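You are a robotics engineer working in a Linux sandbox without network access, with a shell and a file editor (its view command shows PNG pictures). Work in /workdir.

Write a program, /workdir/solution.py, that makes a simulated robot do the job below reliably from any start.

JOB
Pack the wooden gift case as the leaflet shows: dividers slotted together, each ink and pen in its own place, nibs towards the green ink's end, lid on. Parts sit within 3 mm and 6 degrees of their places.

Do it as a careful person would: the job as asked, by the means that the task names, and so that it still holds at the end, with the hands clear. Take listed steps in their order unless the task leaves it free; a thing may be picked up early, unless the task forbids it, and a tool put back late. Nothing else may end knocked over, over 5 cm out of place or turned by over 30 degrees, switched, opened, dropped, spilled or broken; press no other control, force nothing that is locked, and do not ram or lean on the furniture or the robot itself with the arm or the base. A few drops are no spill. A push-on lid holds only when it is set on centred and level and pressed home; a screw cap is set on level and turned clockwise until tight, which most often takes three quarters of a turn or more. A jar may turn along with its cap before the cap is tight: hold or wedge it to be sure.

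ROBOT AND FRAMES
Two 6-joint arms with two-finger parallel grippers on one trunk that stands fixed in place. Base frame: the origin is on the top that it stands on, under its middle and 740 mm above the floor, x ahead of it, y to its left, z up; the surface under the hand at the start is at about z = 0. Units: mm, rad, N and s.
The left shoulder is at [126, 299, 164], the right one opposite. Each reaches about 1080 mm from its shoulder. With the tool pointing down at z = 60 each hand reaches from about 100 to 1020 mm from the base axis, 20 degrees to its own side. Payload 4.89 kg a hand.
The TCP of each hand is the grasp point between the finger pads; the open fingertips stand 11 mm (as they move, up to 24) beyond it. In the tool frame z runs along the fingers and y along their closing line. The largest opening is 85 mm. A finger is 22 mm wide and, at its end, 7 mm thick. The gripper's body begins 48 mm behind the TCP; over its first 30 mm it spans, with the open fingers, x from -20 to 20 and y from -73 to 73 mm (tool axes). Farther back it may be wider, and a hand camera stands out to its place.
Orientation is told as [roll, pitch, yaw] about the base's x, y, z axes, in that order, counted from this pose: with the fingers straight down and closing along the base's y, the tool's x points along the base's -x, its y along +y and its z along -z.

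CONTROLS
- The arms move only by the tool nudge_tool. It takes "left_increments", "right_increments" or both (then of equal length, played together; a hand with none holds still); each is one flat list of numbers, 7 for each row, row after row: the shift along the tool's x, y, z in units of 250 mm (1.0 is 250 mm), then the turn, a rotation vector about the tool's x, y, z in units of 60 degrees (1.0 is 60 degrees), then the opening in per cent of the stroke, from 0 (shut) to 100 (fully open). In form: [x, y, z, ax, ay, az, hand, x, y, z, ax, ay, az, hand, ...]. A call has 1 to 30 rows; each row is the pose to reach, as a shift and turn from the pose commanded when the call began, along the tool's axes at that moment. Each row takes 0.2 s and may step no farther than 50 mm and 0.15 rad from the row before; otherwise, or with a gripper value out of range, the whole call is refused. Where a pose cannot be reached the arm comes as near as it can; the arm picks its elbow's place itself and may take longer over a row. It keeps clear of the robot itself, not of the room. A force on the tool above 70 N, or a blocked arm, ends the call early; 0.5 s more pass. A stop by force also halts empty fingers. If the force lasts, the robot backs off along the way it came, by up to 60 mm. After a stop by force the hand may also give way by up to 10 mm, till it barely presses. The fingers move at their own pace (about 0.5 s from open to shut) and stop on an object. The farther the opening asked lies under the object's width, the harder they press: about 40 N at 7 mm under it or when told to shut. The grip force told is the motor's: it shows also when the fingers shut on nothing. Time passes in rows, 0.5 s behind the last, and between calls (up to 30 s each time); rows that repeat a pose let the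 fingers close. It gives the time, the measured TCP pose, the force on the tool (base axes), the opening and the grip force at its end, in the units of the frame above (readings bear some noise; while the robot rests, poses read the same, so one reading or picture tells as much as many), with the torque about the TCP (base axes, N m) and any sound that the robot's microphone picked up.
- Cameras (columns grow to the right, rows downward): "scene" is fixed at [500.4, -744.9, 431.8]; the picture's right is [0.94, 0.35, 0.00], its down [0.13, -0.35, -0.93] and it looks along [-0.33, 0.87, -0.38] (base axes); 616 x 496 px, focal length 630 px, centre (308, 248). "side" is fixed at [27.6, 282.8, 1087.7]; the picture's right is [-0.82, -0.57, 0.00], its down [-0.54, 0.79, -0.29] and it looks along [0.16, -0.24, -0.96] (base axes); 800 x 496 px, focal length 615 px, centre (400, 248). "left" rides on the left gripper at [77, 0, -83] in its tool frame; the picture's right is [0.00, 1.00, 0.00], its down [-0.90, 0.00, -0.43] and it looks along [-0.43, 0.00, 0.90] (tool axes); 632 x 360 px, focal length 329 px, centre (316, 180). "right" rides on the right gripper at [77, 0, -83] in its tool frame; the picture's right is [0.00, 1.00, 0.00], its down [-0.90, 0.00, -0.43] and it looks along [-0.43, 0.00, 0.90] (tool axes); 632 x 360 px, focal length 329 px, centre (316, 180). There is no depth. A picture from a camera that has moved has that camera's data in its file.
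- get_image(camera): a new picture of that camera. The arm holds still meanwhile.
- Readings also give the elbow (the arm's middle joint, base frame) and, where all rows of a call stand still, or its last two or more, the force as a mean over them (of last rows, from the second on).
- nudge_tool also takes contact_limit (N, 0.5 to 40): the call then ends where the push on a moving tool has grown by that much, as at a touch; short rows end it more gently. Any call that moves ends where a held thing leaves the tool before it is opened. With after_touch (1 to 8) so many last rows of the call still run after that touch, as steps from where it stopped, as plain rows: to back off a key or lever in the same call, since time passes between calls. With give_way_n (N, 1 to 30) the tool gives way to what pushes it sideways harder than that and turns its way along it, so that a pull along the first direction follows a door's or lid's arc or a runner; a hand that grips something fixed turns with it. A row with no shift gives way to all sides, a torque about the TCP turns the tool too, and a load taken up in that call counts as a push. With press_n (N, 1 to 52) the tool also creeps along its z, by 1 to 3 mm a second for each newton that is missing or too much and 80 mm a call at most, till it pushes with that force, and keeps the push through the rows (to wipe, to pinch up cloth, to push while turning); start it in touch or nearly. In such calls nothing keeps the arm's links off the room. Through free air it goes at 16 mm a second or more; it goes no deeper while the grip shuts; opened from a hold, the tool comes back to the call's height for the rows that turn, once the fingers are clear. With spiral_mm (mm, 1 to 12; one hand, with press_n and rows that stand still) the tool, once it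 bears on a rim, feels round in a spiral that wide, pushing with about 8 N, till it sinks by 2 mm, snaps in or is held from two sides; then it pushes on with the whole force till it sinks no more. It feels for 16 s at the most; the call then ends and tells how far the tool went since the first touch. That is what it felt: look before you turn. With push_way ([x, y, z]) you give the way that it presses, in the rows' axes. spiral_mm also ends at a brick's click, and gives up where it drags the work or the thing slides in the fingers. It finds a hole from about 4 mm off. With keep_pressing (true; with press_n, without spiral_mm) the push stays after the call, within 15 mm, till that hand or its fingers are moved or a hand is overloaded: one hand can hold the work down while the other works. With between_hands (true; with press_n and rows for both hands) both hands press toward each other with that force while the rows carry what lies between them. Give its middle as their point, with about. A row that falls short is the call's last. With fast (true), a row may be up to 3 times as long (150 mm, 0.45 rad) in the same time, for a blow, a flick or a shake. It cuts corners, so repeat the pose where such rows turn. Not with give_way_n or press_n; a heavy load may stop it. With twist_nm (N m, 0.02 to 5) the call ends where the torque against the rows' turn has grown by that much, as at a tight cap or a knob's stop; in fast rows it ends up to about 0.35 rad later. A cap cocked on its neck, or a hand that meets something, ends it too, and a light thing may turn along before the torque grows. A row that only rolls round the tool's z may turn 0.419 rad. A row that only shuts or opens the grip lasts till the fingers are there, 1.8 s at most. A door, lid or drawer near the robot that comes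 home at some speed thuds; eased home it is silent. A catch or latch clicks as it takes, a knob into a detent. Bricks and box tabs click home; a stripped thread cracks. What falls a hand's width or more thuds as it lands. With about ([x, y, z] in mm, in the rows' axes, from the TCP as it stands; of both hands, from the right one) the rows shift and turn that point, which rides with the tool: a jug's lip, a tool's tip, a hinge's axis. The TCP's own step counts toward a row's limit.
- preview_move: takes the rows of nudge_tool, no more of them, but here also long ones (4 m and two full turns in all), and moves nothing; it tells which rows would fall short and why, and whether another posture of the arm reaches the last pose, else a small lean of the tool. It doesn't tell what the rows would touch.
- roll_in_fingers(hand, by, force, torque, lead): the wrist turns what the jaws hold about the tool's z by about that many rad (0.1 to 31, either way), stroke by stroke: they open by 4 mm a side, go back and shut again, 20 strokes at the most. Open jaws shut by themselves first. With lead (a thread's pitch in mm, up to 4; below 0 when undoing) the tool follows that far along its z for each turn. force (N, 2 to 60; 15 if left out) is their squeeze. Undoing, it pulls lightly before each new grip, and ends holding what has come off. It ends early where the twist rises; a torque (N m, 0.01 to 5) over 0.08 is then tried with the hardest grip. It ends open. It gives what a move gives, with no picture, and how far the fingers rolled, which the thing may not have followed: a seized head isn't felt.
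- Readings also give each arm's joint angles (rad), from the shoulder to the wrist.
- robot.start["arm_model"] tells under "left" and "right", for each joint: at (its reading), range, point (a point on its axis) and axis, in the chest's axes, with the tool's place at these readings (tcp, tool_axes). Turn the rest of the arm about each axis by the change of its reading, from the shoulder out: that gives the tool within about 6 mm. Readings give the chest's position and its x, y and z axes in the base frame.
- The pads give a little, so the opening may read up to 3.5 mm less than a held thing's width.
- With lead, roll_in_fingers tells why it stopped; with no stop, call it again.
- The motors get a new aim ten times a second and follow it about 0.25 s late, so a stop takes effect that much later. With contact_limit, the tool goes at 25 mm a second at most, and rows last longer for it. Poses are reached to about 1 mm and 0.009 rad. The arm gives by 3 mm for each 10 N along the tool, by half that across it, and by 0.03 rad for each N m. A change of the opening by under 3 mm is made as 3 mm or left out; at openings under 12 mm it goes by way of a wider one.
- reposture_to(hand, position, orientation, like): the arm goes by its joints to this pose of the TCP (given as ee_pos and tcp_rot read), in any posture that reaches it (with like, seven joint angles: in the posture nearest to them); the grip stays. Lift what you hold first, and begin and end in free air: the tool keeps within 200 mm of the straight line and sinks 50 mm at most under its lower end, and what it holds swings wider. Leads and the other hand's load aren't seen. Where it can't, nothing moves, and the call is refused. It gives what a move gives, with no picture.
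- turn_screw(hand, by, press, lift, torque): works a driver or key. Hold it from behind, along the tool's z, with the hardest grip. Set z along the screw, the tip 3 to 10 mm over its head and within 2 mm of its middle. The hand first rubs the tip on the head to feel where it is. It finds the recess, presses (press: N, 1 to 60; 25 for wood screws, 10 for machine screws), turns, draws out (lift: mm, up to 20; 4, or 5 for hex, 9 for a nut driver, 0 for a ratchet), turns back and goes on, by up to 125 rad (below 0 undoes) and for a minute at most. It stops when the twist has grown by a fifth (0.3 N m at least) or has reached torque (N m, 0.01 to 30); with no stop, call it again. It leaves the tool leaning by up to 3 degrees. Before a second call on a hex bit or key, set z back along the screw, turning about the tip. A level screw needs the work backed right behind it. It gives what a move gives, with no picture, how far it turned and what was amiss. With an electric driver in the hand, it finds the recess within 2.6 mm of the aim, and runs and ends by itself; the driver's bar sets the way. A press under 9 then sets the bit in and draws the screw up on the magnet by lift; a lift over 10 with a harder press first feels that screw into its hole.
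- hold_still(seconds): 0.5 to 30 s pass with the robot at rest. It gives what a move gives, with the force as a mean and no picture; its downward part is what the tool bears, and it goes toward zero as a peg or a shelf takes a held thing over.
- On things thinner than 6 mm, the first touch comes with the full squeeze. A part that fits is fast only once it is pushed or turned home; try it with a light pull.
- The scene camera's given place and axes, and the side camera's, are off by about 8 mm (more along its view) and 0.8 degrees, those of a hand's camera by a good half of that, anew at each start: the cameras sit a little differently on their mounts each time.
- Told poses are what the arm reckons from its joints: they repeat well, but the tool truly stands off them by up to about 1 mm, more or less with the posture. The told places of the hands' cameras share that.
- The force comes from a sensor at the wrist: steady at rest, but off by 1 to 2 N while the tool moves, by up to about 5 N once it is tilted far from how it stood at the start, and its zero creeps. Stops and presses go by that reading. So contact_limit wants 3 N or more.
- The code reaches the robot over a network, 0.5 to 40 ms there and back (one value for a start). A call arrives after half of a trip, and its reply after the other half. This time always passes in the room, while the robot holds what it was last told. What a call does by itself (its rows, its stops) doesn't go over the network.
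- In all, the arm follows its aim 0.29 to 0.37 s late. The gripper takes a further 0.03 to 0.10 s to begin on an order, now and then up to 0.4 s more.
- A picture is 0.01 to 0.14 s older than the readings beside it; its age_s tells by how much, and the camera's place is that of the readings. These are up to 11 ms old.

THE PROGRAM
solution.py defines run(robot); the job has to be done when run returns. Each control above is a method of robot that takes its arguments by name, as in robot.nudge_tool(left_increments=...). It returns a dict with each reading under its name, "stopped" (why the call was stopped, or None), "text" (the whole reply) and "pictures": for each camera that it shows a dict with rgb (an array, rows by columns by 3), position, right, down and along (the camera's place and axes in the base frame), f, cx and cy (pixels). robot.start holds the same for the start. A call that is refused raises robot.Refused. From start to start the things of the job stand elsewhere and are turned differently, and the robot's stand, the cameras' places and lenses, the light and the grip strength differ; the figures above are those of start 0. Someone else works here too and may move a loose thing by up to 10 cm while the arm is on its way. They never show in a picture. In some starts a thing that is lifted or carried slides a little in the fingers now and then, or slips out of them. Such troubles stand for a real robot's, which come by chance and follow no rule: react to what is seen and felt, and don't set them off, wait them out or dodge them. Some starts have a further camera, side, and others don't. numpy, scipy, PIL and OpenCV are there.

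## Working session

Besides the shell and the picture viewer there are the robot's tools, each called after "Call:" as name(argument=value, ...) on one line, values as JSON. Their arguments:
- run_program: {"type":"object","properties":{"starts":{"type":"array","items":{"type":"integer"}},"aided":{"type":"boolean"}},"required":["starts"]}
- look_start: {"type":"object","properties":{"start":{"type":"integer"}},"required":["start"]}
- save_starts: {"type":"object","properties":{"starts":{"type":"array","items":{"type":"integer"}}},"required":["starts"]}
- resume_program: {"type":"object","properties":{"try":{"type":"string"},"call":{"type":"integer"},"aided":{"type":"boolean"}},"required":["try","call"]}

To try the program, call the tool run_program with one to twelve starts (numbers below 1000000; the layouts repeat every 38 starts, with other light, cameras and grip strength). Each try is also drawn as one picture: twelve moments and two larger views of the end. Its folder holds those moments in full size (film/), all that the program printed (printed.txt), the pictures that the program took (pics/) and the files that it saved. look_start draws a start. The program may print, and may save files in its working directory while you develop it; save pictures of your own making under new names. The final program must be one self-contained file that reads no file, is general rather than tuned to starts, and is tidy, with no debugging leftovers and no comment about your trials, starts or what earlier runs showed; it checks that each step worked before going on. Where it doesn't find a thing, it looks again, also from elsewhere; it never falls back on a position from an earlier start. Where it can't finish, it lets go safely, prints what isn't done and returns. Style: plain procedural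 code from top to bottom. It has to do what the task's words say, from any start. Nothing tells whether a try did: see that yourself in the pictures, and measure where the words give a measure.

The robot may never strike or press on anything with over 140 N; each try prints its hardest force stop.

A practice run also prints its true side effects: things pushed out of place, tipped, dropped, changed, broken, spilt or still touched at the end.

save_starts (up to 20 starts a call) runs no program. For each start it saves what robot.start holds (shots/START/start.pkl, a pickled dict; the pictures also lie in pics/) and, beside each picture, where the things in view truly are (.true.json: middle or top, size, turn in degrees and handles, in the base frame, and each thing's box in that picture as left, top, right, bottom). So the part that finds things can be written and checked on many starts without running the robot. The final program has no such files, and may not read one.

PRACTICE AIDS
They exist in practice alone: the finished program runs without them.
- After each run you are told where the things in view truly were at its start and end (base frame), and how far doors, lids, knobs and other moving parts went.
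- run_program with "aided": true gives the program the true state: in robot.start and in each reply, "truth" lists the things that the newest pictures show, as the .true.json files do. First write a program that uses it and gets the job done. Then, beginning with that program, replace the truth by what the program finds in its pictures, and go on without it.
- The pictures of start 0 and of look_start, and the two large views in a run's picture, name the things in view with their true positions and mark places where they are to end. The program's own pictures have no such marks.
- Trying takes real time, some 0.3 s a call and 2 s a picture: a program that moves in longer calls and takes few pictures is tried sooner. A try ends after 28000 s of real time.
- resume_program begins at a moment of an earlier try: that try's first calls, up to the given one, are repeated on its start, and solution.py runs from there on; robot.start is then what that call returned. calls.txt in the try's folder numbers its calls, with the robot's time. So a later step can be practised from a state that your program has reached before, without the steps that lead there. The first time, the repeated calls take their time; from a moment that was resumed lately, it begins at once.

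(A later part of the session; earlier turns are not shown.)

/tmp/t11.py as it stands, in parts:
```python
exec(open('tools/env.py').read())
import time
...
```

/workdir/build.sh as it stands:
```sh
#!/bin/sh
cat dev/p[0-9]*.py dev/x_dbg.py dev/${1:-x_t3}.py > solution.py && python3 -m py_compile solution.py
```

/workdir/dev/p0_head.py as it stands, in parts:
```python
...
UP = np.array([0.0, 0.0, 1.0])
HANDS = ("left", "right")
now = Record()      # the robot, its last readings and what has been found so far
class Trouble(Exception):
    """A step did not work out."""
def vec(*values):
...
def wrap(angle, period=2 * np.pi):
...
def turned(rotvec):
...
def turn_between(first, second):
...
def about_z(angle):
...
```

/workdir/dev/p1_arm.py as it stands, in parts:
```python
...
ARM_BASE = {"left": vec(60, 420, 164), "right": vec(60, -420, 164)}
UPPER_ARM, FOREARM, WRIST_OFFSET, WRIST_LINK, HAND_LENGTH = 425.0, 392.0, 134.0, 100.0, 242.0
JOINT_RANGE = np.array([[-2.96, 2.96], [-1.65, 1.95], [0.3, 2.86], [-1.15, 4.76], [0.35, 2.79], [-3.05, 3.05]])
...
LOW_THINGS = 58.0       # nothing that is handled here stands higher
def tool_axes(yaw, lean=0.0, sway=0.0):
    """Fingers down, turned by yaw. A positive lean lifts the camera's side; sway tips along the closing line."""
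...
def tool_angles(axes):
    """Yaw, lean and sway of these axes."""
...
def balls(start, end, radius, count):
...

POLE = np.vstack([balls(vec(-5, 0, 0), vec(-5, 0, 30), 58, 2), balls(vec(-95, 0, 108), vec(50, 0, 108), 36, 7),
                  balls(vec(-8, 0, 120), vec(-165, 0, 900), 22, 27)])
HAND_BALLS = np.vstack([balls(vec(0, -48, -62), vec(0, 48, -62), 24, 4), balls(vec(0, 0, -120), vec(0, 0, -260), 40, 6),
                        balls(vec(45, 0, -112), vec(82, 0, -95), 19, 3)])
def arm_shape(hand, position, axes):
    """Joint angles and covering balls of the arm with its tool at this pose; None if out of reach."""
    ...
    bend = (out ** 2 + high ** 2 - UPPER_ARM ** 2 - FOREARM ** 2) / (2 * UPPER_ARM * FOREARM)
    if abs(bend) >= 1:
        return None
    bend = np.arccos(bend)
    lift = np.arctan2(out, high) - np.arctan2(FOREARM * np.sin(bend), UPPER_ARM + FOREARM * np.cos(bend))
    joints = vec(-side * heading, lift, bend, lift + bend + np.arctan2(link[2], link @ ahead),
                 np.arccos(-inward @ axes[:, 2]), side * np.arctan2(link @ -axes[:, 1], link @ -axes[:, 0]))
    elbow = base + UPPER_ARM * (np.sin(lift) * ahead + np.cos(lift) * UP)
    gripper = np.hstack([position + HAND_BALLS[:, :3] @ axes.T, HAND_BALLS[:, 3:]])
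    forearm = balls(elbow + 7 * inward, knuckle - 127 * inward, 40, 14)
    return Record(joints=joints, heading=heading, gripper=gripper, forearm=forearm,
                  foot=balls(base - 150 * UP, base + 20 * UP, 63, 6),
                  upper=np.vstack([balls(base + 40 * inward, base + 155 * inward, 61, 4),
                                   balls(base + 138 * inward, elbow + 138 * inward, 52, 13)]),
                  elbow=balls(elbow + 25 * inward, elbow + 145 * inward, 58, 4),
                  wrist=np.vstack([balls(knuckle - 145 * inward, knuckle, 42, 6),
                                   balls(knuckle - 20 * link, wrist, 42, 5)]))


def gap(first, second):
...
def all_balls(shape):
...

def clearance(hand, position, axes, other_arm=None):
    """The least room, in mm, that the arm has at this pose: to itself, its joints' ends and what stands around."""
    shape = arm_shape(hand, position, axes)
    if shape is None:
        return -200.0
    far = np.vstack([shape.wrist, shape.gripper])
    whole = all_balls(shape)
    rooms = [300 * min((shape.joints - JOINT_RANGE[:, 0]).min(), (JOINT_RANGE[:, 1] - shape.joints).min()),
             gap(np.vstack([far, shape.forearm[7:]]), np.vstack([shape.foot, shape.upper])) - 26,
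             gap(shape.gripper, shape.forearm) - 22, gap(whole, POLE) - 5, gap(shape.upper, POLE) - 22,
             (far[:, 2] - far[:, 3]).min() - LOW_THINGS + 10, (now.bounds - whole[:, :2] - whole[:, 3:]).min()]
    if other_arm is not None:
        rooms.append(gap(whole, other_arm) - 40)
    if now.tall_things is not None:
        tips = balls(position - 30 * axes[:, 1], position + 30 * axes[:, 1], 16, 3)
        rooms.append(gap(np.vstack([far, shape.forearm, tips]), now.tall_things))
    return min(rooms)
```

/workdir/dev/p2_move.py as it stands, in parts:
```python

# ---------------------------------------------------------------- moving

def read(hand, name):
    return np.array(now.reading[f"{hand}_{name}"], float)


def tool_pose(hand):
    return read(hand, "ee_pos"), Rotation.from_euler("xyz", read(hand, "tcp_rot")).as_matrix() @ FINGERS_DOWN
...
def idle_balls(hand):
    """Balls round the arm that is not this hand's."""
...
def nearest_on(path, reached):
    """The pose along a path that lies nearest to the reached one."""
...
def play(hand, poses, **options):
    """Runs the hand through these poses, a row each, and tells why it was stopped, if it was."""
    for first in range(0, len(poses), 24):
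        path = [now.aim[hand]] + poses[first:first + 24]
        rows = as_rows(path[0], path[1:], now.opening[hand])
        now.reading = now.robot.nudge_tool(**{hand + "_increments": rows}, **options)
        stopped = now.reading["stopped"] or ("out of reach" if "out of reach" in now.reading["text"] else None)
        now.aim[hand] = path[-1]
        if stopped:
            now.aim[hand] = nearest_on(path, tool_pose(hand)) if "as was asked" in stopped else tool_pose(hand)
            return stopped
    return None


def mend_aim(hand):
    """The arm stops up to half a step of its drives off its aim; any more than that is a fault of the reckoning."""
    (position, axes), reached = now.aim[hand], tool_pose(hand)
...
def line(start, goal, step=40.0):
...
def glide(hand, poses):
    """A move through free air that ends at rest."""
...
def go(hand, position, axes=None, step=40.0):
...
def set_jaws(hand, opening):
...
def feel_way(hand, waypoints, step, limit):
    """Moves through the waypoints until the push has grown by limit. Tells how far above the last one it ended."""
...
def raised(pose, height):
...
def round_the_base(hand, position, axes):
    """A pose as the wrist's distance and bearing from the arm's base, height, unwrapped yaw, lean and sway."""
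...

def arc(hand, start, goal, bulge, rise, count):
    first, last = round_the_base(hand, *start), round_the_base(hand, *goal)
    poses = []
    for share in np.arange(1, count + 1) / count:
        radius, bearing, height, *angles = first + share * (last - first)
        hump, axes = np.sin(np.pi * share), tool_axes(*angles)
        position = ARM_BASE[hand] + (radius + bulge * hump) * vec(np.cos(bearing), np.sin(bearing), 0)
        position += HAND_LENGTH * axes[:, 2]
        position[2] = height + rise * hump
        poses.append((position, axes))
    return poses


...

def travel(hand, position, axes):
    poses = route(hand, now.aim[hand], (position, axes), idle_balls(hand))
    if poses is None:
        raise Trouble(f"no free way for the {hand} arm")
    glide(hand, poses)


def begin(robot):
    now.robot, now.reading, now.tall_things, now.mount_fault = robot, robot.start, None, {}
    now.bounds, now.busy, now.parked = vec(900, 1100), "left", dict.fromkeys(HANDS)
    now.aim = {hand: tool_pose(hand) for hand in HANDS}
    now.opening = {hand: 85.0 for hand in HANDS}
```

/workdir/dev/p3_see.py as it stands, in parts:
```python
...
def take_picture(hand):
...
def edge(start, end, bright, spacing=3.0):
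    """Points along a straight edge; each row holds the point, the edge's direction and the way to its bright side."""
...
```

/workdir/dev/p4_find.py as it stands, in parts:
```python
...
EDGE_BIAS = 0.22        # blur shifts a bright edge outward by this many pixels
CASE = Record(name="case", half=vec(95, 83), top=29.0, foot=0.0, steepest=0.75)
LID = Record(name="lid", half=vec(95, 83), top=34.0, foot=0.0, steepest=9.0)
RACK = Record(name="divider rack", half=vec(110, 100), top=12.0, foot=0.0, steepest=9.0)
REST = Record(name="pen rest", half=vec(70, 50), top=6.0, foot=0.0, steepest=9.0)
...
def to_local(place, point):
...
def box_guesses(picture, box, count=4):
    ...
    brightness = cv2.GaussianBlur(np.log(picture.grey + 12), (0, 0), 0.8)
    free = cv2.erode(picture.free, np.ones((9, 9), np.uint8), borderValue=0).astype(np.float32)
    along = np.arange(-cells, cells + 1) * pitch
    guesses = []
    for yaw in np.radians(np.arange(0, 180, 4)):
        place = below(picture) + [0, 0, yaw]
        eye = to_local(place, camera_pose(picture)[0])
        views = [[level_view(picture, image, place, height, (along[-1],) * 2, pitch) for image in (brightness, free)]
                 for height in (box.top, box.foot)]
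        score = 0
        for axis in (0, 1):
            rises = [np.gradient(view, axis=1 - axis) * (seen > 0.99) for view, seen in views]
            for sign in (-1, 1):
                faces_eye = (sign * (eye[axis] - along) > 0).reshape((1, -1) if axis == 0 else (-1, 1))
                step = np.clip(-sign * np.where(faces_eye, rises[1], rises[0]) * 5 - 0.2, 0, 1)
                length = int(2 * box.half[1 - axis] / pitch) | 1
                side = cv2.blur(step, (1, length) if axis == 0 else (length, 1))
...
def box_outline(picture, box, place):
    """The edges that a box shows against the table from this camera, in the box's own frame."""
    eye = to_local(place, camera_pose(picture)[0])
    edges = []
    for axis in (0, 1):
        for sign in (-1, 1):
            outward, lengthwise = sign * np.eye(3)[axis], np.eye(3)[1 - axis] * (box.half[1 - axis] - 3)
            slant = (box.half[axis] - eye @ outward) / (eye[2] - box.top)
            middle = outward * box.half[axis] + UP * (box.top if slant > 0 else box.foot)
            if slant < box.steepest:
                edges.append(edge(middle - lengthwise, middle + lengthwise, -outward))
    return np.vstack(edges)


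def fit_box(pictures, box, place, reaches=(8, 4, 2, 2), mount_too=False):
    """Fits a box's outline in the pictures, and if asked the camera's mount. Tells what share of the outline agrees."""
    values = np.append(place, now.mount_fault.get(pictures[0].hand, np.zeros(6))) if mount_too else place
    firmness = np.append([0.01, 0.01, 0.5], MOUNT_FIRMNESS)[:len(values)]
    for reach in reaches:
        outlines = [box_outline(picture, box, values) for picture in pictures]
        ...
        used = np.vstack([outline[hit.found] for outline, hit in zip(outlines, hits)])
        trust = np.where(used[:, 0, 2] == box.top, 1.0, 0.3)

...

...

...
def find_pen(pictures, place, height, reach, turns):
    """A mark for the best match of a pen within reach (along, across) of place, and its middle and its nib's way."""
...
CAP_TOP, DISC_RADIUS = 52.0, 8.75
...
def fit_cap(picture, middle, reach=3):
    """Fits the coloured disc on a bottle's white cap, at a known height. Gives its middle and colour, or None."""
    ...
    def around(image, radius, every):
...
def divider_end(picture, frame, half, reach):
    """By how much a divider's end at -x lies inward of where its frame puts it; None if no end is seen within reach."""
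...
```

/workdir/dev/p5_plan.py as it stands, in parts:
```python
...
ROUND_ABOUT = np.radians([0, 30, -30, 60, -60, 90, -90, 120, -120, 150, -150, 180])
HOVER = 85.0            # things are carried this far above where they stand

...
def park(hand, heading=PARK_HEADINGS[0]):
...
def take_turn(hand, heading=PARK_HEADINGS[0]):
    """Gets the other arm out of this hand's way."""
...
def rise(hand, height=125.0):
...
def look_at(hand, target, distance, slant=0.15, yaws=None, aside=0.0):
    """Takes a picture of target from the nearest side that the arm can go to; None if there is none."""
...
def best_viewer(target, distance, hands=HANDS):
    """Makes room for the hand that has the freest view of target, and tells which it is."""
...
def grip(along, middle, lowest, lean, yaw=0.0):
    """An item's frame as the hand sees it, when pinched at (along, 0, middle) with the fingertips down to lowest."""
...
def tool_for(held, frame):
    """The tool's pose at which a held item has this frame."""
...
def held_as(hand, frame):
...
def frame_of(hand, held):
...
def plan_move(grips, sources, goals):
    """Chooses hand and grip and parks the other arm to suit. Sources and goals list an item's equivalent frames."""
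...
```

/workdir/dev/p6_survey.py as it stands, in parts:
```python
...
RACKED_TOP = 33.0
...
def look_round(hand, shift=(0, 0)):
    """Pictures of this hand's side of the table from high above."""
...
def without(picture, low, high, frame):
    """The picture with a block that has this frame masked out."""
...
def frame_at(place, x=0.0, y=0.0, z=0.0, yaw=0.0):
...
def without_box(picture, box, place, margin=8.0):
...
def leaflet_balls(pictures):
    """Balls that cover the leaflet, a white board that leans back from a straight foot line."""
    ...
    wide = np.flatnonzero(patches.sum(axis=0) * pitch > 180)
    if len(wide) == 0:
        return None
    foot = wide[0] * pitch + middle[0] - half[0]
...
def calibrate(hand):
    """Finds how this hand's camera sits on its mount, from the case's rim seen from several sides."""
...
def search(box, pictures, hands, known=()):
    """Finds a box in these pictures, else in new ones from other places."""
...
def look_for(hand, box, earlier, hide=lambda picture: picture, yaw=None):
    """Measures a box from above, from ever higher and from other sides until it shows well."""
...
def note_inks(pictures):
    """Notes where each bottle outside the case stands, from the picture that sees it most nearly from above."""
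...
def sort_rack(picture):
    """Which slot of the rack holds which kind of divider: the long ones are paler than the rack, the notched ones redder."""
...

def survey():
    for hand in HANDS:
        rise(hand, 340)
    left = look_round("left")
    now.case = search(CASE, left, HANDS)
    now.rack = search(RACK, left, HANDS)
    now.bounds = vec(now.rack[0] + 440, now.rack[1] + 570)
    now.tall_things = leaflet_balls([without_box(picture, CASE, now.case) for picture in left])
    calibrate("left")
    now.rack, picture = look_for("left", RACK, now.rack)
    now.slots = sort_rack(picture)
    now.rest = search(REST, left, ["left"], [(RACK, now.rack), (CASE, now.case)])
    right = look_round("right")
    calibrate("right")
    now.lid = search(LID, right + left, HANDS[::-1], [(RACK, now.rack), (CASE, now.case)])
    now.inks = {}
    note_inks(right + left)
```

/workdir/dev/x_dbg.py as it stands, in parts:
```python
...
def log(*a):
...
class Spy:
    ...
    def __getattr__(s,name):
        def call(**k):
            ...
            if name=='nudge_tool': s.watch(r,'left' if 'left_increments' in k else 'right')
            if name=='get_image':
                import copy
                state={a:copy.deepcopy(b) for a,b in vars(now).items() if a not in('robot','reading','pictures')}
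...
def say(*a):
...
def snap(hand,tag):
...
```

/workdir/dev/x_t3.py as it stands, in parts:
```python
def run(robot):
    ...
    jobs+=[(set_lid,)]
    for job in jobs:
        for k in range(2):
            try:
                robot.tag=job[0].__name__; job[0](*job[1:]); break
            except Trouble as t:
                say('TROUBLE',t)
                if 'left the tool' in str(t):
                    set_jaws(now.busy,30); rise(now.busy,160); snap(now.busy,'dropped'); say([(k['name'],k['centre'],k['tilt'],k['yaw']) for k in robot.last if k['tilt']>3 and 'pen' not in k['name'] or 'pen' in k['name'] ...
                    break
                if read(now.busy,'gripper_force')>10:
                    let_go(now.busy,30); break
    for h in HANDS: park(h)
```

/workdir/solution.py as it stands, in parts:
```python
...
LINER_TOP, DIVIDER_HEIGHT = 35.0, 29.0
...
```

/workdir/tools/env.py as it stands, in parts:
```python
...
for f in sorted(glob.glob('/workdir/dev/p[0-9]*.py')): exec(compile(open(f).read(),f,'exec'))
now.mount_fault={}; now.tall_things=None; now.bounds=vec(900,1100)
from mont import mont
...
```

```bash
cd /workdir && python3 - <<'EOF'
s=open('dev/p1_arm.py').read()
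i=s.index("def clearance(")
s=s[:i]+'''def rooms(hand, position, axes, other_arm=None):
    """The room, in mm, that the arm and its load have at this pose: to itself, its joints' ends and what stands around."""
    shape = arm_shape(hand, position, axes)
    if shape is None:
        return np.full(10, -200.0)
    far, near, whole = np.vstack([shape.wrist, shape.gripper]), np.vstack([shape.foot, shape.upper]), all_balls(shape)
    tips = balls(position - 30 * axes[:, 1], position + 30 * axes[:, 1], 16, 3)
    other_arm = NOTHING if other_arm is None else other_arm
    load = NOTHING if now.load[hand] is None else moved_balls(now.load[hand], (position, axes))
    return vec(300 * min((shape.joints - JOINT_RANGE[:, 0]).min(), (JOINT_RANGE[:, 1] - shape.joints).min()),
               gap(np.vstack([far, shape.forearm[7:]]), near) - 26, gap(shape.gripper, shape.forearm) - 22,
               gap(whole, POLE) - 5, gap(shape.upper, POLE) - 22, (far[:, 2] - far[:, 3]).min() - now.low_things + 10,
               (now.bounds - whole[:, :2] - whole[:, 3:]).min(), gap(whole, other_arm) - 40,
               gap(np.vstack([far, shape.forearm, tips]), now.tall_things),
               gap(load, np.vstack([near, POLE, other_arm, now.tall_things])))


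def clearance(hand, position, axes, other_arm=None):
    return rooms(hand, position, axes, other_arm).min()
'''
s=s.replace('''POLE = np.vstack(''','''def moved_balls(some, frame):
    return np.hstack([frame[0] + some[:, :3] @ frame[1].T, some[:, 3:]])


NOTHING = np.array([[0, 0, -5000.0, 0]])
POLE = np.vstack(''')
s=s.replace("    gripper = np.hstack([position + HAND_BALLS[:, :3] @ axes.T, HAND_BALLS[:, 3:]])\n    forearm = balls(elbow + 7 * inward, knuckle - 127 * inward, 40, 14)\n    return Record(joints=joints, heading=heading, gripper=gripper, forearm=forearm,\n",
"    return Record(joints=joints, heading=heading, gripper=moved_balls(HAND_BALLS, (position, axes)),\n                  forearm=balls(elbow + 7 * inward, knuckle - 127 * inward, 40, 14),\n")
s=s.replace("    load = NOTHING if now.load[hand] is None else moved_balls(now.load[hand], (position, axes))","    load = -NOTHING if now.load[hand] is None else moved_balls(now.load[hand], (position, axes))")
open('dev/p1_arm.py','w').write(s)

s=open('dev/p2_move.py').read()
i=s.index("def arc("); j=s.index("def travel(")
s=s[:i]+'''def arc(hand, first, last, detour, count):
    """Poses that swing round the arm's base, with a detour that is widest near the middle."""
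    poses = []
    for share in np.arange(1, count + 1) / count:
        radius, bearing, height, *angles = first + share * (last - first) + np.sin(np.pi * share) * detour
        axes = tool_axes(*angles)
        position = ARM_BASE[hand] + radius * vec(np.cos(bearing), np.sin(bearing), 0) + HAND_LENGTH * axes[:, 2]
        poses.append((vec(position[0], position[1], height), axes))
    return poses


def route(hand, start, goal, idle):
    """Rows of a free way between two raised poses, or None."""
    wanted = np.minimum(10.0, np.minimum(rooms(hand, *start, idle), rooms(hand, *goal, idle)) - 2)
    if wanted.min() < -150:
        return None
    first, last = round_the_base(hand, *start), round_the_base(hand, *goal)
    for detour in DETOURS:
        if all(np.all(rooms(hand, *pose, idle) >= wanted) for pose in arc(hand, first, last, detour, 20)):
            count = 1
            while True:
                poses = [start] + arc(hand, first, last, detour, count)
                worst = max(max(np.linalg.norm(b[0] - a[0]) / 44, np.linalg.norm(turn_between(a[1], b[1])) / 0.135)
                            for a, b in zip(poses, poses[1:]))
                if worst <= 1:
                    return poses[1:]
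                count = int(count * worst) + 1
    return None


'''+s[j:]
s=s.replace('''# ---------------------------------------------------------------- moving
''','''# ---------------------------------------------------------------- moving

DETOURS = sorted((vec(bulge, swing, rise + 120 * abs(lean), yaw, lean, 0) for bulge in (0, 50, -50, 120, -120, 220)
                  for swing in (0, 0.3, -0.3) for rise in (0, 60, 170) for yaw in (0, 0.5, -0.5) for lean in (0, 0.3, -0.3)),
                 key=lambda detour: np.linalg.norm(detour * [1, 400, 1.3, 200, 400, 0]))[:260]

''')
s=s.replace('''    now.robot, now.reading, now.tall_things, now.mount_fault = robot, robot.start, None, {}
''','''    now.robot, now.reading, now.tall_things, now.mount_fault = robot, robot.start, NOTHING, {}
    now.load, now.low_things = dict.fromkeys(HANDS), LOW_THINGS
''')
s=s.replace('''        now.aim[hand] = path[-1]
        if stopped:
            now.aim[hand] = nearest_on(path, tool_pose(hand)) if "as was asked" in stopped else tool_pose(hand)
            return stopped
''','''        now.aim[hand] = path[-1]
        if stopped:
            now.aim[hand] = nearest_on(path, tool_pose(hand)) if "as was asked" in stopped else tool_pose(hand)
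        if now.load[hand] is not None and read(hand, "gripper_width") < 1:
            now.load[hand], now.lost_at = None, tool_pose(hand)[0]
            raise Trouble("it slipped out of the fingers")
        if stopped:
            return stopped
''')
open('dev/p2_move.py','w').write(s)

s=open('dev/p6_survey.py').read()
s=s.replace("    if len(wide) == 0:\n        return None","    if len(wide) == 0:\n        return NOTHING")
i=s.index("def survey")
s=s[:i]+'''def survey():
    for hand in HANDS:
        rise(hand, 340)
    right, left = look_round("right"), look_round("left")
    now.case = search(CASE, left + right, HANDS)
    now.rack = search(RACK, left, HANDS)
    known = [(RACK, now.rack), (CASE, now.case)]
    now.rest, now.lid = search(REST, left, ["left"], known), search(LID, right + left, HANDS[::-1], known)
    now.bounds = vec(now.rack[0] + 440, now.rack[1] + 570)
    now.tall_things = leaflet_balls([without_box(without_box(picture, CASE, now.case, 20), LID, now.lid, 20) for picture in left])
    for hand in HANDS:
        calibrate(hand)
    now.inks = {}
    note_inks(right + left)
    take_turn("left")
    now.rest, _ = look_for("left", REST, now.rest)
    now.rack, picture = look_for("left", RACK, now.rack)
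    now.slots = sort_rack(picture)
'''
open('dev/p6_survey.py','w').write(s)

s=open('dev/p4_find.py').read()
old=s[s.index("            slant = (box.half[axis]"):s.index("    return np.vstack(edges)")]
new='''            slant = (box.half[axis] - eye @ outward) / (eye[2] - box.top)
            middle = outward * box.half[axis] + UP * (box.top if slant > 0 else box.foot)
            if box is CASE and slant > 0.95:
                middle, lengthwise = middle - WALL * outward + (LINER_TOP - box.top) * UP, 0.93 * lengthwise
            if box is not CASE or not 0.75 < slant <= 0.95:
                edges.append(edge(middle - lengthwise, middle + lengthwise, -outward))
'''
s=s.replace(old,new).replace(", steepest=0.75","").replace(", steepest=9.0","").replace(", foot=0.0","")
s=s.replace("UP * (box.top if slant > 0 else box.foot)","UP * box.top * (slant > 0)").replace("for height in (box.top, box.foot)]","for height in (box.top, 0.0)]")
s=s.replace("trust = np.where(used[:, 0, 2] == box.top, 1.0, 0.3)","trust = np.where(used[:, 0, 2] == box.top, 1.0, 0.3)")
s=s.replace('LID = Record(name="lid"','WALL, LINER_TOP = 5.0, 35.0\nLID = Record(name="lid"')
open('dev/p4_find.py','w').write(s)
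s=open('tools/env.py').read()
s=s.replace("now.tall_things=None;","now.tall_things=NOTHING; now.load=dict.fromkeys(HANDS); now.low_things=58;")
open('tools/env.py','w').write(s)
EOF
cat > dev/p7_task.py <<'EOF'


# ---------------------------------------------------------------- handling

SHELF, DIVIDER_HEIGHT = 34.5, 29.0      # the top of the dividers in the case, and their own height
LEANS = (0, 0.15, -0.15, 0.3, -0.3, 0.45, -0.45, 0.6, -0.6)


def shifted(frame, along=0.0, across=0.0, up=0.0):
    return frame[0] + frame[1] @ vec(along, across, up), frame[1]


def hover(hand, pose, opening):
    rise(hand)
    now.opening[hand] = opening
    travel(hand, *raised(pose, HOVER))


def pick_up(plan, frame, width, shape):
    """Grips the item that has this frame and lifts it. Gives its frame as the hand sees it."""
    hand, pose = plan.hand, tool_for(plan.held, frame)
    go(hand, *raised(pose, 20))
    if feel_way(hand, [pose], 4, 6) > 2:
        raise Trouble("the fingers met something on their way down")
    if abs(set_jaws(hand, 0) - width) > 3.5:
        set_jaws(hand, width + 16)
        raise Trouble("the fingers did not get hold of it")
    held = held_as(hand, frame)[0] * [1, 0, 1], plan.held[1]
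    now.load[hand], now.taken_from = moved_balls(shape, held), now.aim[hand]
    glide(hand, line(pose, raised(pose, 12), 4) + line(raised(pose, 12), raised(pose, HOVER), 22))
    return held


def let_go(hand, opening):
    now.load[hand] = None
    set_jaws(hand, opening)
    pose = now.aim[hand]
    glide(hand, line(pose, raised(pose, 24), 8) + line(raised(pose, 24), raised(pose, HOVER)))


def check_case(hand, hide):
    """Measures the case anew from where the hand is, or from higher up if too little of it shows from there."""
    fit = fit_box([hide(take_picture(hand))], CASE, now.case, (5, 3, 2, 2))
    say("case", to_local(now.case, np.append(fit.place[:2], 0))[:2], 1000 * (fit.place[2] - now.case[2]), fit.share, fit.cover)
    if fit.share > 0.8 and fit.cover > 0.2:
        now.case = fit.place
    else:
        now.case, _ = look_for(hand, CASE, now.case, hide)


def level_on_liner(hand, held, seat, across):
    """Sets a divider down on one side of the liner. That levels it and tells how deep it hangs in the fingers."""
    middle = (seat[0] - np.append(now.case[:2], 0)) @ seat[1][:, 1]
    poses = [tool_for(held, shifted(seat, 0, side * across - middle, LINER_TOP + DIVIDER_HEIGHT - SHELF)) for side in (-1, 1)]
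    pose = max(poses, key=lambda pose: min(clearance(hand, *pose, idle_balls(hand)), 10) - np.linalg.norm(pose[0] - seat[0]) / 50)
    travel(hand, *raised(pose, 30))
    short = feel_way(hand, [raised(pose, -6)], 2.5, 8) - 6
    held = held_as(hand, raised(frame_of(hand, held), -short))[0], held[1]
    go(hand, *raised(now.aim[hand], 20), step=7)
    say("touch", short)
    if short < -4:
        raise Trouble("the divider did not touch the liner")
    return held


def slide_in(hand, held, seat, half):
    """Lowers a divider into its grooves, dips its near end and draws that against the wall, so that the far end clears."""
    corner = vec(-half, 0, -DIVIDER_HEIGHT)

    def pose(inward, height, tilt):
        axes = seat[1] @ turned([0, -tilt, 0])
        return tool_for(held, (seat[0] + seat[1] @ (corner + [inward, 0, height]) - axes @ corner, axes))

    go(hand, *pose(1.2, 34, 0))
    feel_way(hand, [pose(1.2, 26.5, 0), pose(1.4, 20, 0.036), pose(-1.4, 20, 0.036), pose(-2.4, 15, 0.036), pose(-2.4, 10, 0),
                    pose(-2.4, -2.5, 0)], 1.3, 10)
    return frame_of(hand, held)[0][2] - seat[0][2]


def set_divider(kind, slot, x, y, yaw):
    half, across = (89.5, 76) if kind == "long" else (77.5, 88)
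    grips = [(10 * abs(lean), grip(72 - half, -9, -19, lean)) for lean in LEANS]
    sources = [frame_at(now.rack, 0, slot, RACKED_TOP, turn) for turn in (0, np.pi)]

    def seats():
        return [frame_at(now.case, x, y, SHELF, yaw + turn) for turn in (0, np.pi)]

    def hide(picture):
        return without(picture, vec(-half - 5, -4, -DIVIDER_HEIGHT), vec(half + 5, 4, 2), frame_of(hand, held))

    plan = plan_move(grips, sources, seats())
    hand, source = plan.hand, sources[plan.source]
    pose = tool_for(plan.held, source)
    turn, lean, _ = tool_angles(pose[1])
    say(kind, slot, hand, plan.heading, plan.cost, lean)
    now.opening[hand] = 26
    picture = look_at(hand, shifted(source, 45 - half)[0], 175, 0.35 - max(lean, -0.2) / 2, turn + ROUND_ABOUT)
    end = None if picture is None else divider_end(picture, source, half, 6)
    say("end", end)
    if end is None:
        raise Trouble("it is not where it was seen before")
    hover(hand, pose, 26)
    held = pick_up(plan, shifted(source, end), 4, balls(vec(-half + 10, 0, -15), vec(half - 10, 0, -15), 12, 9))
    travel(hand, *raised(tool_for(held, seats()[plan.goal]), HOVER))
    check_case(hand, hide)
    for _ in range(3):
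        held = level_on_liner(hand, held, seats()[plan.goal], across)
        travel(hand, *raised(tool_for(held, seats()[plan.goal]), 48))
        check_case(hand, hide)
        short = slide_in(hand, held, seats()[plan.goal], half)
        say("short", short)
        if short < 2:
            break
        go(hand, *raised(now.aim[hand], 60), step=6)
    else:
        raise Trouble("the divider does not go in")
    let_go(hand, 16)
    check_case(hand, lambda picture: picture)


def pen_views(hand, frame):
    """Two pictures of a pen that has about this frame, with its length across them."""
    across = np.arctan2(frame[1][1, 1], frame[1][0, 1])
    yaws = across + vec(0, np.pi, 0.4, -0.4, np.pi + 0.4, np.pi - 0.4)
    pictures = [look_at(hand, frame[0], distance, slant, sorted(yaws, key=lambda yaw: np.cos(yaw - tool_angles(now.aim[hand][1])[0]) < 0))
                for distance, slant in ((165, 0.05), (200, 0.25))]
    return [picture for picture in pictures if picture is not None]


def set_pen(across, y):
    hand = best_viewer(np.append(now.rest[:2], 23), 170, ["left"])
    middle = frame_at(now.rest, 0, across, 23)
    now.opening[hand] = 85
    pictures = pen_views(hand, middle)
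    marks = [find_pen(pictures, vec(*middle[0][:2], now.rest[2] + turn), 23, vec(45, 9), np.radians(np.arange(-9, 9.1, 0.5))) for turn in (0, np.pi)]
    mark, place = max(marks, key=lambda found: found[0])
    say("pen", marks[0][0], marks[1][0], place)
    source = frame_at(place, z=23)
    grips = [(10 * abs(lean) + cost, grip(along, 0, -13, lean, yaw)) for lean in LEANS[:3] for yaw in (0, np.pi)
             for cost, along in ((0, 22), (0.5, 16), (4, -16)) if abs(to_local(now.rest, shifted(source, along)[0])[0]) < 29]

    def seat():
        return frame_at(now.case, 0, y, 31.5)

    plan = plan_move(grips, [source], [seat()])
    hand = plan.hand
    say(hand, plan.heading, plan.cost, plan.held[0])
    hover(hand, tool_for(plan.held, source), 26)
    held = pick_up(plan, source, 8, balls(vec(-75, 0, 0), vec(75, 0, 0), 6, 12))
    say("width", read(hand, "gripper_width"))
    travel(hand, *raised(tool_for(held, seat()), HOVER))
    check_case(hand, lambda picture: without(picture, vec(-84, -8, -15), vec(84, 8, 7), frame_of(hand, held)))
    pose = tool_for(held, seat())
    go(hand, *raised(pose, 22))
    short = feel_way(hand, [raised(pose, -2.5)], 1.2, 3.5) - 2.5
    say("short", short)
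    now.load[hand] = None
    let_go(hand, 16)
    now.opening[hand] = 85
    pictures = pen_views(hand, seat())
    now.case = fit_box(pictures, CASE, now.case).place
    mark, place = find_pen(pictures, vec(*seat()[0][:2], now.case[2]), 31, vec(10, 5), np.radians(np.arange(-4, 4.1, 0.5)))
    say("pen in case", mark, to_local(now.case, np.append(place[:2], 0))[:2], place[2] - now.case[2])


def set_ink(ink, x, y):
    spins = np.radians(np.arange(0, 360, 20))
    grips = [(10 * abs(lean), grip(0, -6, -14, lean)) for lean in LEANS]
    sources = [(now.inks[ink], about_z(spin)) for spin in spins]

    def seats():
        return [frame_at(now.case, x, y, 5.5 + CAP_TOP, spin) for spin in spins]

    plan = plan_move(grips, sources, seats())
    hand, source = plan.hand, sources[plan.source]
    say(ink, hand, plan.heading, plan.cost, tool_angles(plan.held[1].T)[1])
    hover(hand, tool_for(plan.held, source), 44)
    for height in (HOVER, 22):
        go(hand, *raised(tool_for(plan.held, source), height))
        if ink not in note_inks([take_picture(hand)]) or np.linalg.norm(now.inks[ink] - source[0]) > 12:
            raise Trouble("it is not where it was seen before")
        source = now.inks[ink], source[1]
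    held = pick_up(plan, source, 21.5, balls(vec(0, 0, -35), vec(0, 0, -20), 19, 2))
    travel(hand, *raised(tool_for(held, seats()[plan.goal]), HOVER))
    check_case(hand, lambda picture: without(picture, vec(-22, -22, -64), vec(22, 22, 0), frame_of(hand, held)))
    pose = tool_for(held, seats()[plan.goal])
    go(hand, *raised(pose, 44))
    short = feel_way(hand, [raised(pose, -2.5)], 2.0, 6) - 2.5
    say("short", short)
    if short > 15:
        raise Trouble("it does not go into its place")
    let_go(hand, 34)
    picture = take_picture(hand)
    cap = fit_cap(picture, seats()[0][0], 5)
    say("cap", None if cap is None else to_local(now.case, cap.middle) - [x, y, 0])


def set_lid():
    grips = [(10 * abs(lean) + abs(wrap(yaw, np.pi / 2)), grip(0, -7, -16, lean, yaw)) for lean in LEANS[:5] for yaw in np.radians([0, 45, 90, 135])]

    def sources():
        return [frame_at(now.lid, z=52, yaw=turn) for turn in (0, np.pi)]

    def seats():
        return [frame_at(now.case, z=52 + CASE.top, yaw=turn) for turn in (0, np.pi)]

    plan = plan_move(grips, sources(), seats())
    hand = plan.hand
    now.opening[hand] = 44
    now.case, _ = look_for(hand, CASE, now.case, yaw=tool_angles(tool_for(plan.held, seats()[plan.goal])[1])[0])
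    now.lid, _ = look_for(hand, LID, now.lid, yaw=tool_angles(tool_for(plan.held, sources()[plan.source])[1])[0])
    say("lid", hand, plan.heading, plan.cost, tool_angles(plan.held[1].T))
    hover(hand, tool_for(plan.held, sources()[plan.source]), 44)
    fit = fit_box([take_picture(hand)], LID, now.lid, (6, 3, 2, 2))
    say("lid", fit.place - now.lid, fit.share, fit.cover)
    if fit.share < 0.6:
        raise Trouble("it is not where it was seen before")
    rim = [vec(-80, -68, -35), vec(80, -68, -35), vec(80, 68, -35), vec(-80, 68, -35)]
    held = pick_up(plan, sources()[plan.source], 22, np.vstack([balls(rim[k - 1], rim[k], 18, 7) for k in range(4)]))
    pose = tool_for(held, seats()[plan.goal])
    travel(hand, *raised(pose, HOVER - 25))
    snap(hand, "lid over")
    go(hand, *raised(pose, 24))
    short = feel_way(hand, [raised(pose, -2.5)], 1.2, 10) - 2.5
    say("short", short)
    short = feel_way(hand, [raised(pose, -12)], 1.0, 20) - 12
    say("short", short, now.reading["text"][:300])
    let_go(hand, 40)
    look_at(hand, seats()[0][0], 250)
EOF
sed -i 's/^HOVER = 85.0 /HOVER = 78.0 /' dev/p5_plan.py
python3 - <<'EOF'
s=open('dev/x_dbg.py').read()
s=s.replace("""            if name=='get_image':
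                import copy""","""            if name=='nudge_tool' and 'out of reach' in r['text']: log('REACH',s.n,r['text'][:700].replace('\\n',' '))
            if name=='get_image':
                import copy""")
open('dev/x_dbg.py','w').write(s)
s=open('dev/x_t3.py').read()
s=s[:s.index("    for job in jobs:")]+'''    for job in jobs:
        for k in range(3):
            try:
                robot.tag=job[0].__name__; job[0](*job[1:]); break
            except Trouble as t:
                say('TROUBLE',t); hand=now.busy
                if 'slipped' in str(t):
                    set_jaws(hand,85); robot.tag='dropped'; look_at(hand,now.lost_at*[1,1,0],260); say('DROP',job,now.lost_at,[(k['name'],k['centre'],k['tilt'],k['yaw']) for k in robot.last if k['tilt']>3 and 'pen' not in k['name'] or 'pen' in k['name'] and job[0] is set_pen or str(job[1:2])[2:-3] in k['name'] and job[0] is set_ink])
                    if job[0] is set_divider: return
                    break
                if now.load[hand] is not None:
                    rise(hand,140); travel(hand,*raised(now.taken_from,HOVER)); go(hand,*raised(now.taken_from,30)); say('back',feel_way(hand,[raised(now.taken_from,-2)],2,10)); let_go(hand,read(hand,'gripper_width')+14)
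    for h in HANDS: park(h)
'''
open('dev/x_t3.py','w').write(s)
EOF
./build.sh && python3 /tmp/t11.py 2>&1 | head -5
```

```text
128 left [318.38757563 166.01111934 122.72324984] {'left': 1.2, 'right': 1.2}
left [1.2, 0.5, 1.6, 2.25, 2.7]
right [1.2, 0.5, 1.6, 2.25, 2.7]
0 11.699768131633135 59.9536970865438 True 0.07691383361816406
[230.    -0.58 320.    -1.2    0.     0.  ] [ 7.2544e+02  1.3100e+00  1.2590e+02  1.5700e+00 -4.5000e-01  0.0000e+00]
```

Call:
run_program(starts=[2,4,5,6,7,8], aided=true)

```text
start 2: the program ran to its end; ended at 792 s after 429 calls; force stops 0; side effects: none; picture: runs/012_start2/film.png
truly, at the start (base frame, mm): wooden gift case middle [300.0, 142.0, 18.0], turned 92.0 degrees; long divider middle [315.0, 350.0, 19.0], turned -90.0 degrees; long divider middle [355.0, 350.0, 19.0], turned -90.0 degrees; notched divider middle [195.0, 350.0, 19.0], turned -90.0 degrees; notched divider middle [235.0, 350.0, 19.0], turned -90.0 degrees; notched divider middle [275.0, 350.0, 19.0], turned -90.0 degrees; small red ink bottle middle [172.0, -19.0, 26.0], turned 157.0 degrees; small orange ink bottle middle [144.0, -292.0, 26.0], turned -21.0 degrees; small yellow ink bottle middle [274.0, -386.0, 26.0], turned 59.0 degrees; small green ink bottle middle [421.0, -22.0, 26.0], turned -167.0 degrees; small teal ink bottle middle [165.0, -141.0, 26.0], turned -6.0 degrees; small blue ink bottle middle [53.0, 85.0, 26.0], turned 7.0 degrees; small purple ink bottle middle [323.0, -22.0, 26.0], turned -46.0 degrees; small pink ink bottle middle [152.0, 111.0, 26.0], turned 13.0 degrees; blue gift pen middle [418.0, 390.0, 23.0], turned -90.0 degrees; red gift pen middle [462.0, 390.0, 23.0], turned -90.0 degrees
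truly, at the end (base frame, mm): wooden gift case middle [285.0, 145.0, 18.0], turned 90.0 degrees; long divider middle [317.0, 145.0, 20.0], turned 90.0 degrees; long divider middle [253.0, 145.0, 20.0], turned 90.0 degrees; notched divider middle [285.0, 145.0, 20.0], turned -180.0 degrees; notched divider middle [285.0, 101.0, 20.0], turned -180.0 degrees; notched divider middle [285.0, 189.0, 20.0], turned 180.0 degrees; small red ink bottle middle [232.0, 80.0, 31.0], turned 167.0 degrees; small orange ink bottle middle [231.0, 124.0, 31.0], turned 49.0 degrees; small yellow ink bottle middle [232.0, 167.0, 31.0], turned -75.0 degrees; small green ink bottle middle [231.0, 211.0, 31.0], turned -137.0 degrees; small teal ink bottle middle [165.0, -141.0, 26.0], turned -6.0 degrees; small blue ink bottle middle [339.0, 123.0, 31.0], turned 76.0 degrees; small purple ink bottle middle [339.0, 167.0, 31.0], turned -36.0 degrees; small pink ink bottle middle [340.0, 211.0, 31.0], turned 43.0 degrees; blue gift pen middle [270.0, 144.0, 30.0], turned 91.0 degrees; red gift pen middle [297.0, 144.0, 30.0], turned 105.0 degrees

start 4: the program ran to its end; ended at 726 s after 386 calls; force stops 0; side effects: none; picture: runs/012_start4/film.png
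truly, at the start (base frame, mm): wooden gift case middle [333.0, 62.0, 18.0], turned 168.0 degrees; long divider middle [365.0, 300.0, 19.0], turned -90.0 degrees; long divider middle [405.0, 300.0, 19.0], turned -90.0 degrees; notched divider middle [245.0, 300.0, 19.0], turned -90.0 degrees; notched divider middle [285.0, 300.0, 19.0], turned -90.0 degrees; notched divider middle [325.0, 300.0, 19.0], turned -90.0 degrees; small red ink bottle middle [159.0, -282.0, 26.0], turned 85.0 degrees; small orange ink bottle middle [236.0, -253.0, 26.0], turned -107.0 degrees; small yellow ink bottle middle [429.0, -415.0, 26.0], turned 67.0 degrees; small green ink bottle middle [318.0, -130.0, 26.0], turned -13.0 degrees; small teal ink bottle middle [229.0, -473.0, 26.0], turned -154.0 degrees; small blue ink bottle middle [153.0, -3.0, 26.0], turned 177.0 degrees; small purple ink bottle middle [475.0, -80.0, 26.0], turned -11.0 degrees; small pink ink bottle middle [235.0, -344.0, 26.0], turned -174.0 degrees; blue gift pen middle [468.0, 340.0, 23.0], turned -90.0 degrees; red gift pen middle [512.0, 340.0, 23.0], turned -90.0 degrees
truly, at the end (base frame, mm): wooden gift case middle [331.0, 63.0, 18.0], turned 168.0 degrees; long divider middle [325.0, 32.0, 20.0], turned 168.0 degrees; long divider middle [338.0, 94.0, 20.0], turned 168.0 degrees; notched divider middle [375.0, 54.0, 20.0], turned 78.0 degrees; notched divider middle [288.0, 72.0, 20.0], turned -102.0 degrees; notched divider middle [332.0, 63.0, 20.0], turned 78.0 degrees; small red ink bottle middle [384.0, -3.0, 31.0], turned 153.0 degrees; small orange ink bottle middle [341.0, 5.0, 31.0], turned -39.0 degrees; small yellow ink bottle middle [299.0, 14.0, 31.0], turned 135.0 degrees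; small green ink bottle middle [256.0, 23.0, 31.0], turned 15.0 degrees; small teal ink bottle middle [407.0, 102.0, 31.0], turned -126.0 degrees; small blue ink bottle middle [364.0, 111.0, 31.0], turned 65.0 degrees; small purple ink bottle middle [321.0, 120.0, 31.0], turned 17.0 degrees; small pink ink bottle middle [278.0, 129.0, 31.0], turned 34.0 degrees; blue gift pen middle [329.0, 48.0, 30.0], turned 167.0 degrees; red gift pen middle [335.0, 74.0, 30.0], turned 167.0 degrees

start 5: the program ran to its end; ended at 755 s after 419 calls; force stops 0; side effects: none; picture: runs/012_start5/film.png
truly, at the start (base frame, mm): wooden gift case middle [430.0, 47.0, 18.0], turned 0.0 degrees; long divider middle [365.0, 350.0, 19.0], turned -90.0 degrees; long divider middle [405.0, 350.0, 19.0], turned -90.0 degrees; notched divider middle [245.0, 350.0, 19.0], turned -90.0 degrees; notched divider middle [285.0, 350.0, 19.0], turned -90.0 degrees; notched divider middle [325.0, 350.0, 19.0], turned -90.0 degrees; small red ink bottle middle [186.0, -310.0, 26.0], turned 130.0 degrees; small orange ink bottle middle [184.0, -152.0, 26.0], turned -12.0 degrees; small yellow ink bottle middle [398.0, -368.0, 26.0], turned 60.0 degrees; small green ink bottle middle [93.0, 63.0, 26.0], turned -114.0 degrees; small teal ink bottle middle [276.0, -220.0, 26.0], turned 57.0 degrees; small blue ink bottle middle [309.0, -76.0, 26.0], turned -175.0 degrees; small purple ink bottle middle [283.0, 34.0, 26.0], turned 43.0 degrees; small pink ink bottle middle [176.0, -8.0, 26.0], turned -161.0 degrees; blue gift pen middle [468.0, 390.0, 23.0], turned -90.0 degrees; red gift pen middle [512.0, 390.0, 23.0], turned -90.0 degrees
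truly, at the end (base frame, mm): wooden gift case middle [429.0, 51.0, 18.0], turned -1.0 degrees; long divider middle [429.0, 83.0, 20.0], turned 179.0 degrees; long divider middle [429.0, 20.0, 20.0], turned 179.0 degrees; notched divider middle [385.0, 52.0, 20.0], turned 89.0 degrees; notched divider middle [473.0, 51.0, 20.0], turned 90.0 degrees; notched divider middle [429.0, 51.0, 20.0], turned 89.0 degrees; small red ink bottle middle [364.0, 105.0, 31.0], turned -50.0 degrees; small orange ink bottle middle [407.0, 104.0, 31.0], turned -13.0 degrees; small yellow ink bottle middle [452.0, 103.0, 31.0], turned 119.0 degrees; small green ink bottle middle [494.0, 104.0, 31.0], turned -15.0 degrees; small teal ink bottle middle [363.0, -3.0, 31.0], turned 76.0 degrees; small pink ink bottle middle [495.0, -1.0, 31.0], turned -161.0 degrees; blue gift pen middle [428.0, 63.0, 30.0], turned 0.0 degrees; red gift pen middle [428.0, 37.0, 30.0], turned 28.0 degrees; window lid middle [429.0, 51.0, 56.0], turned 180.0 degrees

start 6: the program crashed; ended at 101 s after 62 calls; force stops 0; side effects: none; picture: runs/012_start6/film.png
truly, at the start (base frame, mm): wooden gift case middle [126.0, 176.0, 18.0], turned -74.0 degrees; long divider middle [365.0, 400.0, 19.0], turned -90.0 degrees; long divider middle [405.0, 400.0, 19.0], turned -90.0 degrees; notched divider middle [245.0, 400.0, 19.0], turned -90.0 degrees; notched divider middle [285.0, 400.0, 19.0], turned -90.0 degrees; notched divider middle [325.0, 400.0, 19.0], turned -90.0 degrees; small red ink bottle middle [279.0, 195.0, 26.0], turned 137.0 degrees; small orange ink bottle middle [108.0, -250.0, 26.0], turned 17.0 degrees; small yellow ink bottle middle [412.0, 199.0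, 26.0], turned 130.0 degrees; small green ink bottle middle [285.0, 56.0, 26.0], turned 140.0 degrees; small teal ink bottle middle [174.0, -166.0, 26.0], turned 102.0 degrees; small blue ink bottle middle [209.0, -10.0, 26.0], turned 9.0 degrees; small purple ink bottle middle [296.0, -132.0, 26.0], turned -86.0 degrees; small pink ink bottle middle [316.0, -11.0, 26.0], turned 155.0 degrees; blue gift pen middle [468.0, 440.0, 23.0], turned -90.0 degrees; red gift pen middle [512.0, 439.0, 23.0], turned -77.0 degrees
truly, at the end (base frame, mm): wooden gift case middle [126.0, 176.0, 18.0], turned -74.0 degrees; long divider middle [365.0, 400.0, 19.0], turned -90.0 degrees; long divider middle [405.0, 400.0, 19.0], turned -90.0 degrees; notched divider middle [245.0, 400.0, 19.0], turned -90.0 degrees; notched divider middle [285.0, 400.0, 19.0], turned -90.0 degrees; notched divider middle [325.0, 400.0, 19.0], turned -90.0 degrees; small red ink bottle middle [279.0, 195.0, 26.0], turned 137.0 degrees; small orange ink bottle middle [108.0, -250.0, 26.0], turned 17.0 degrees; small yellow ink bottle middle [412.0, 199.0, 26.0], turned 130.0 degrees; small green ink bottle middle [285.0, 56.0, 26.0], turned 140.0 degrees; small teal ink bottle middle [174.0, -166.0, 26.0], turned 102.0 degrees; small blue ink bottle middle [209.0, -10.0, 26.0], turned 9.0 degrees; small purple ink bottle middle [296.0, -132.0, 26.0], turned -86.0 degrees; small pink ink bottle middle [316.0, -11.0, 26.0], turned 155.0 degrees; blue gift pen middle [468.0, 440.0, 23.0], turned -90.0 degrees; red gift pen middle [512.0, 439.0, 23.0], turned -77.0 degrees
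Traceback (most recent call last):
  File "solution.py", line 1220, in run
    survey(); say('case',now.case,'rack',now.rack,'rest',now.rest,'lid',now.lid,now.slots,{k:v[:2].round(1).tolist() for k,v in now.inks.items()})
    ~~~~~~^^
  File "solution.py", line 934, in survey
    now.rest, now.lid = search(REST, left, ["left"], known), search(LID, right + left, HANDS[::-1], known)
                                                             ~~~~~~^^^^^^^^^^^^^^^^^^^^^^^^^^^^^^^^^^^^^^^
  File "solution.py", line 880, in search
    raise Trouble(f"the {box.name} was not found")
<run_path>.Trouble: the lid was not found

start 7: the program ran to its end; ended at 724 s after 404 calls; force stops 0; side effects: none; picture: runs/012_start7/film.png
truly, at the start (base frame, mm): wooden gift case middle [363.0, 156.0, 18.0], turned 158.0 degrees; long divider middle [365.0, 400.0, 19.0], turned -90.0 degrees; long divider middle [405.0, 400.0, 19.0], turned -90.0 degrees; notched divider middle [245.0, 400.0, 19.0], turned -90.0 degrees; notched divider middle [285.0, 400.0, 19.0], turned -90.0 degrees; notched divider middle [325.0, 400.0, 19.0], turned -90.0 degrees; small red ink bottle middle [434.0, 1.0, 26.0], turned -136.0 degrees; small orange ink bottle middle [253.0, -270.0, 26.0], turned -116.0 degrees; small yellow ink bottle middle [288.0, 8.0, 26.0], turned 91.0 degrees; small green ink bottle middle [208.0, 207.0, 26.0], turned -173.0 degrees; small teal ink bottle middle [223.0, -363.0, 26.0], turned 87.0 degrees; small blue ink bottle middle [224.0, -58.0, 26.0], turned 16.0 degrees; small purple ink bottle middle [38.0, -240.0, 26.0], turned 148.0 degrees; small pink ink bottle middle [198.0, 56.0, 26.0], turned -109.0 degrees; blue gift pen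 middle [471.0, 441.0, 23.0], turned -22.0 degrees; red gift pen middle [513.0, 463.0, 23.0], turned 77.0 degrees
truly, at the end (base frame, mm): wooden gift case middle [359.0, 147.0, 18.0], turned 158.0 degrees; long divider middle [371.0, 177.0, 20.0], turned 158.0 degrees; long divider middle [347.0, 117.0, 20.0], turned 158.0 degrees; notched divider middle [400.0, 131.0, 20.0], turned -111.0 degrees; notched divider middle [318.0, 163.0, 20.0], turned 68.0 degrees; notched divider middle [359.0, 147.0, 20.0], turned -111.0 degrees; small red ink bottle middle [400.0, 73.0, 31.0], turned -118.0 degrees; small orange ink bottle middle [360.0, 89.0, 31.0], turned -58.0 degrees; small yellow ink bottle middle [319.0, 106.0, 31.0], turned 114.0 degrees; small green ink bottle middle [278.0, 121.0, 31.0], turned 165.0 degrees; small teal ink bottle middle [440.0, 172.0, 31.0], turned -94.0 degrees; small blue ink bottle middle [400.0, 189.0, 31.0], turned 35.0 degrees; small purple ink bottle middle [358.0, 205.0, 31.0], turned -150.0 degrees; small pink ink bottle middle [318.0, 221.0, 31.0], turned -91.0 degrees; blue gift pen middle [354.0, 132.0, 30.0], turned 158.0 degrees; red gift pen middle [365.0, 159.0, 30.0], turned -174.0 degrees

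start 8: the program crashed; ended at 689 s after 378 calls; force stops 0; side effects: none; picture: runs/012_start8/film.png
truly, at the start (base frame, mm): wooden gift case middle [227.0, 42.0, 18.0], turned 115.0 degrees; long divider middle [365.0, 300.0, 19.0], turned -90.0 degrees; long divider middle [405.0, 300.0, 19.0], turned -90.0 degrees; notched divider middle [245.0, 300.0, 19.0], turned -90.0 degrees; notched divider middle [285.0, 300.0, 19.0], turned -90.0 degrees; notched divider middle [325.0, 300.0, 19.0], turned -90.0 degrees; small red ink bottle middle [452.0, 19.0, 26.0], turned -2.0 degrees; small orange ink bottle middle [31.0, -224.0, 26.0], turned 23.0 degrees; small yellow ink bottle middle [391.0, 107.0, 26.0], turned 117.0 degrees; small green ink bottle middle [111.0, -309.0, 26.0], turned -148.0 degrees; small teal ink bottle middle [217.0, -241.0, 26.0], turned -116.0 degrees; small blue ink bottle middle [280.0, -407.0, 26.0], turned -175.0 degrees; small purple ink bottle middle [123.0, -141.0, 26.0], turned -21.0 degrees; small pink ink bottle middle [396.0, -51.0, 26.0], turned -152.0 degrees; blue gift pen middle [467.0, 364.0, 23.0], turned 87.0 degrees; red gift pen middle [512.0, 340.0, 23.0], turned -90.0 degrees
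truly, at the end (base frame, mm): wooden gift case middle [225.0, 42.0, 18.0], turned 114.0 degrees; long divider middle [196.0, 29.0, 20.0], turned 114.0 degrees; long divider middle [254.0, 55.0, 20.0], turned 114.0 degrees; notched divider middle [207.0, 82.0, 20.0], turned 24.0 degrees; notched divider middle [243.0, 2.0, 20.0], turned 24.0 degrees; notched divider middle [225.0, 42.0, 20.0], turned -156.0 degrees; small red ink bottle middle [202.0, -40.0, 31.0], turned -28.0 degrees; small orange ink bottle middle [184.0, 0.0, 31.0], turned 57.0 degrees; small yellow ink bottle middle [166.0, 40.0, 31.0], turned 112.0 degrees; small green ink bottle middle [149.0, 81.0, 31.0], turned -174.0 degrees; small teal ink bottle middle [301.0, 3.0, 31.0], turned -42.0 degrees; small blue ink bottle middle [284.0, 43.0, 31.0], turned -121.0 degrees; small purple ink bottle middle [265.0, 84.0, 31.0], turned -6.0 degrees; small pink ink bottle middle [247.0, 123.0, 31.0], turned -138.0 degrees; blue gift pen middle [211.0, 35.0, 30.0], turned 111.0 degrees; red gift pen middle [236.0, 46.0, 30.0], turned 108.0 degrees
Traceback (most recent call last):
  File "solution.py", line 1239, in run
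    for h in HANDS: park(h)
                    ~~~~^^^
  File "solution.py", line 691, in park
    travel(hand, *park_pose(hand, heading))
    ~~~~~~^^^^^^^^^^^^^^^^^^^^^^^^^^^^^^^^^
  File "solution.py", line 285, in travel
    glide(hand, poses)
    ~~~~~^^^^^^^^^^^^^
  File "solution.py", line 216, in glide
    raise Trouble(f"the {hand} arm was stopped on its way ({stopped})")
<run_path>.Trouble: the left arm was stopped on its way (out of reach)
```

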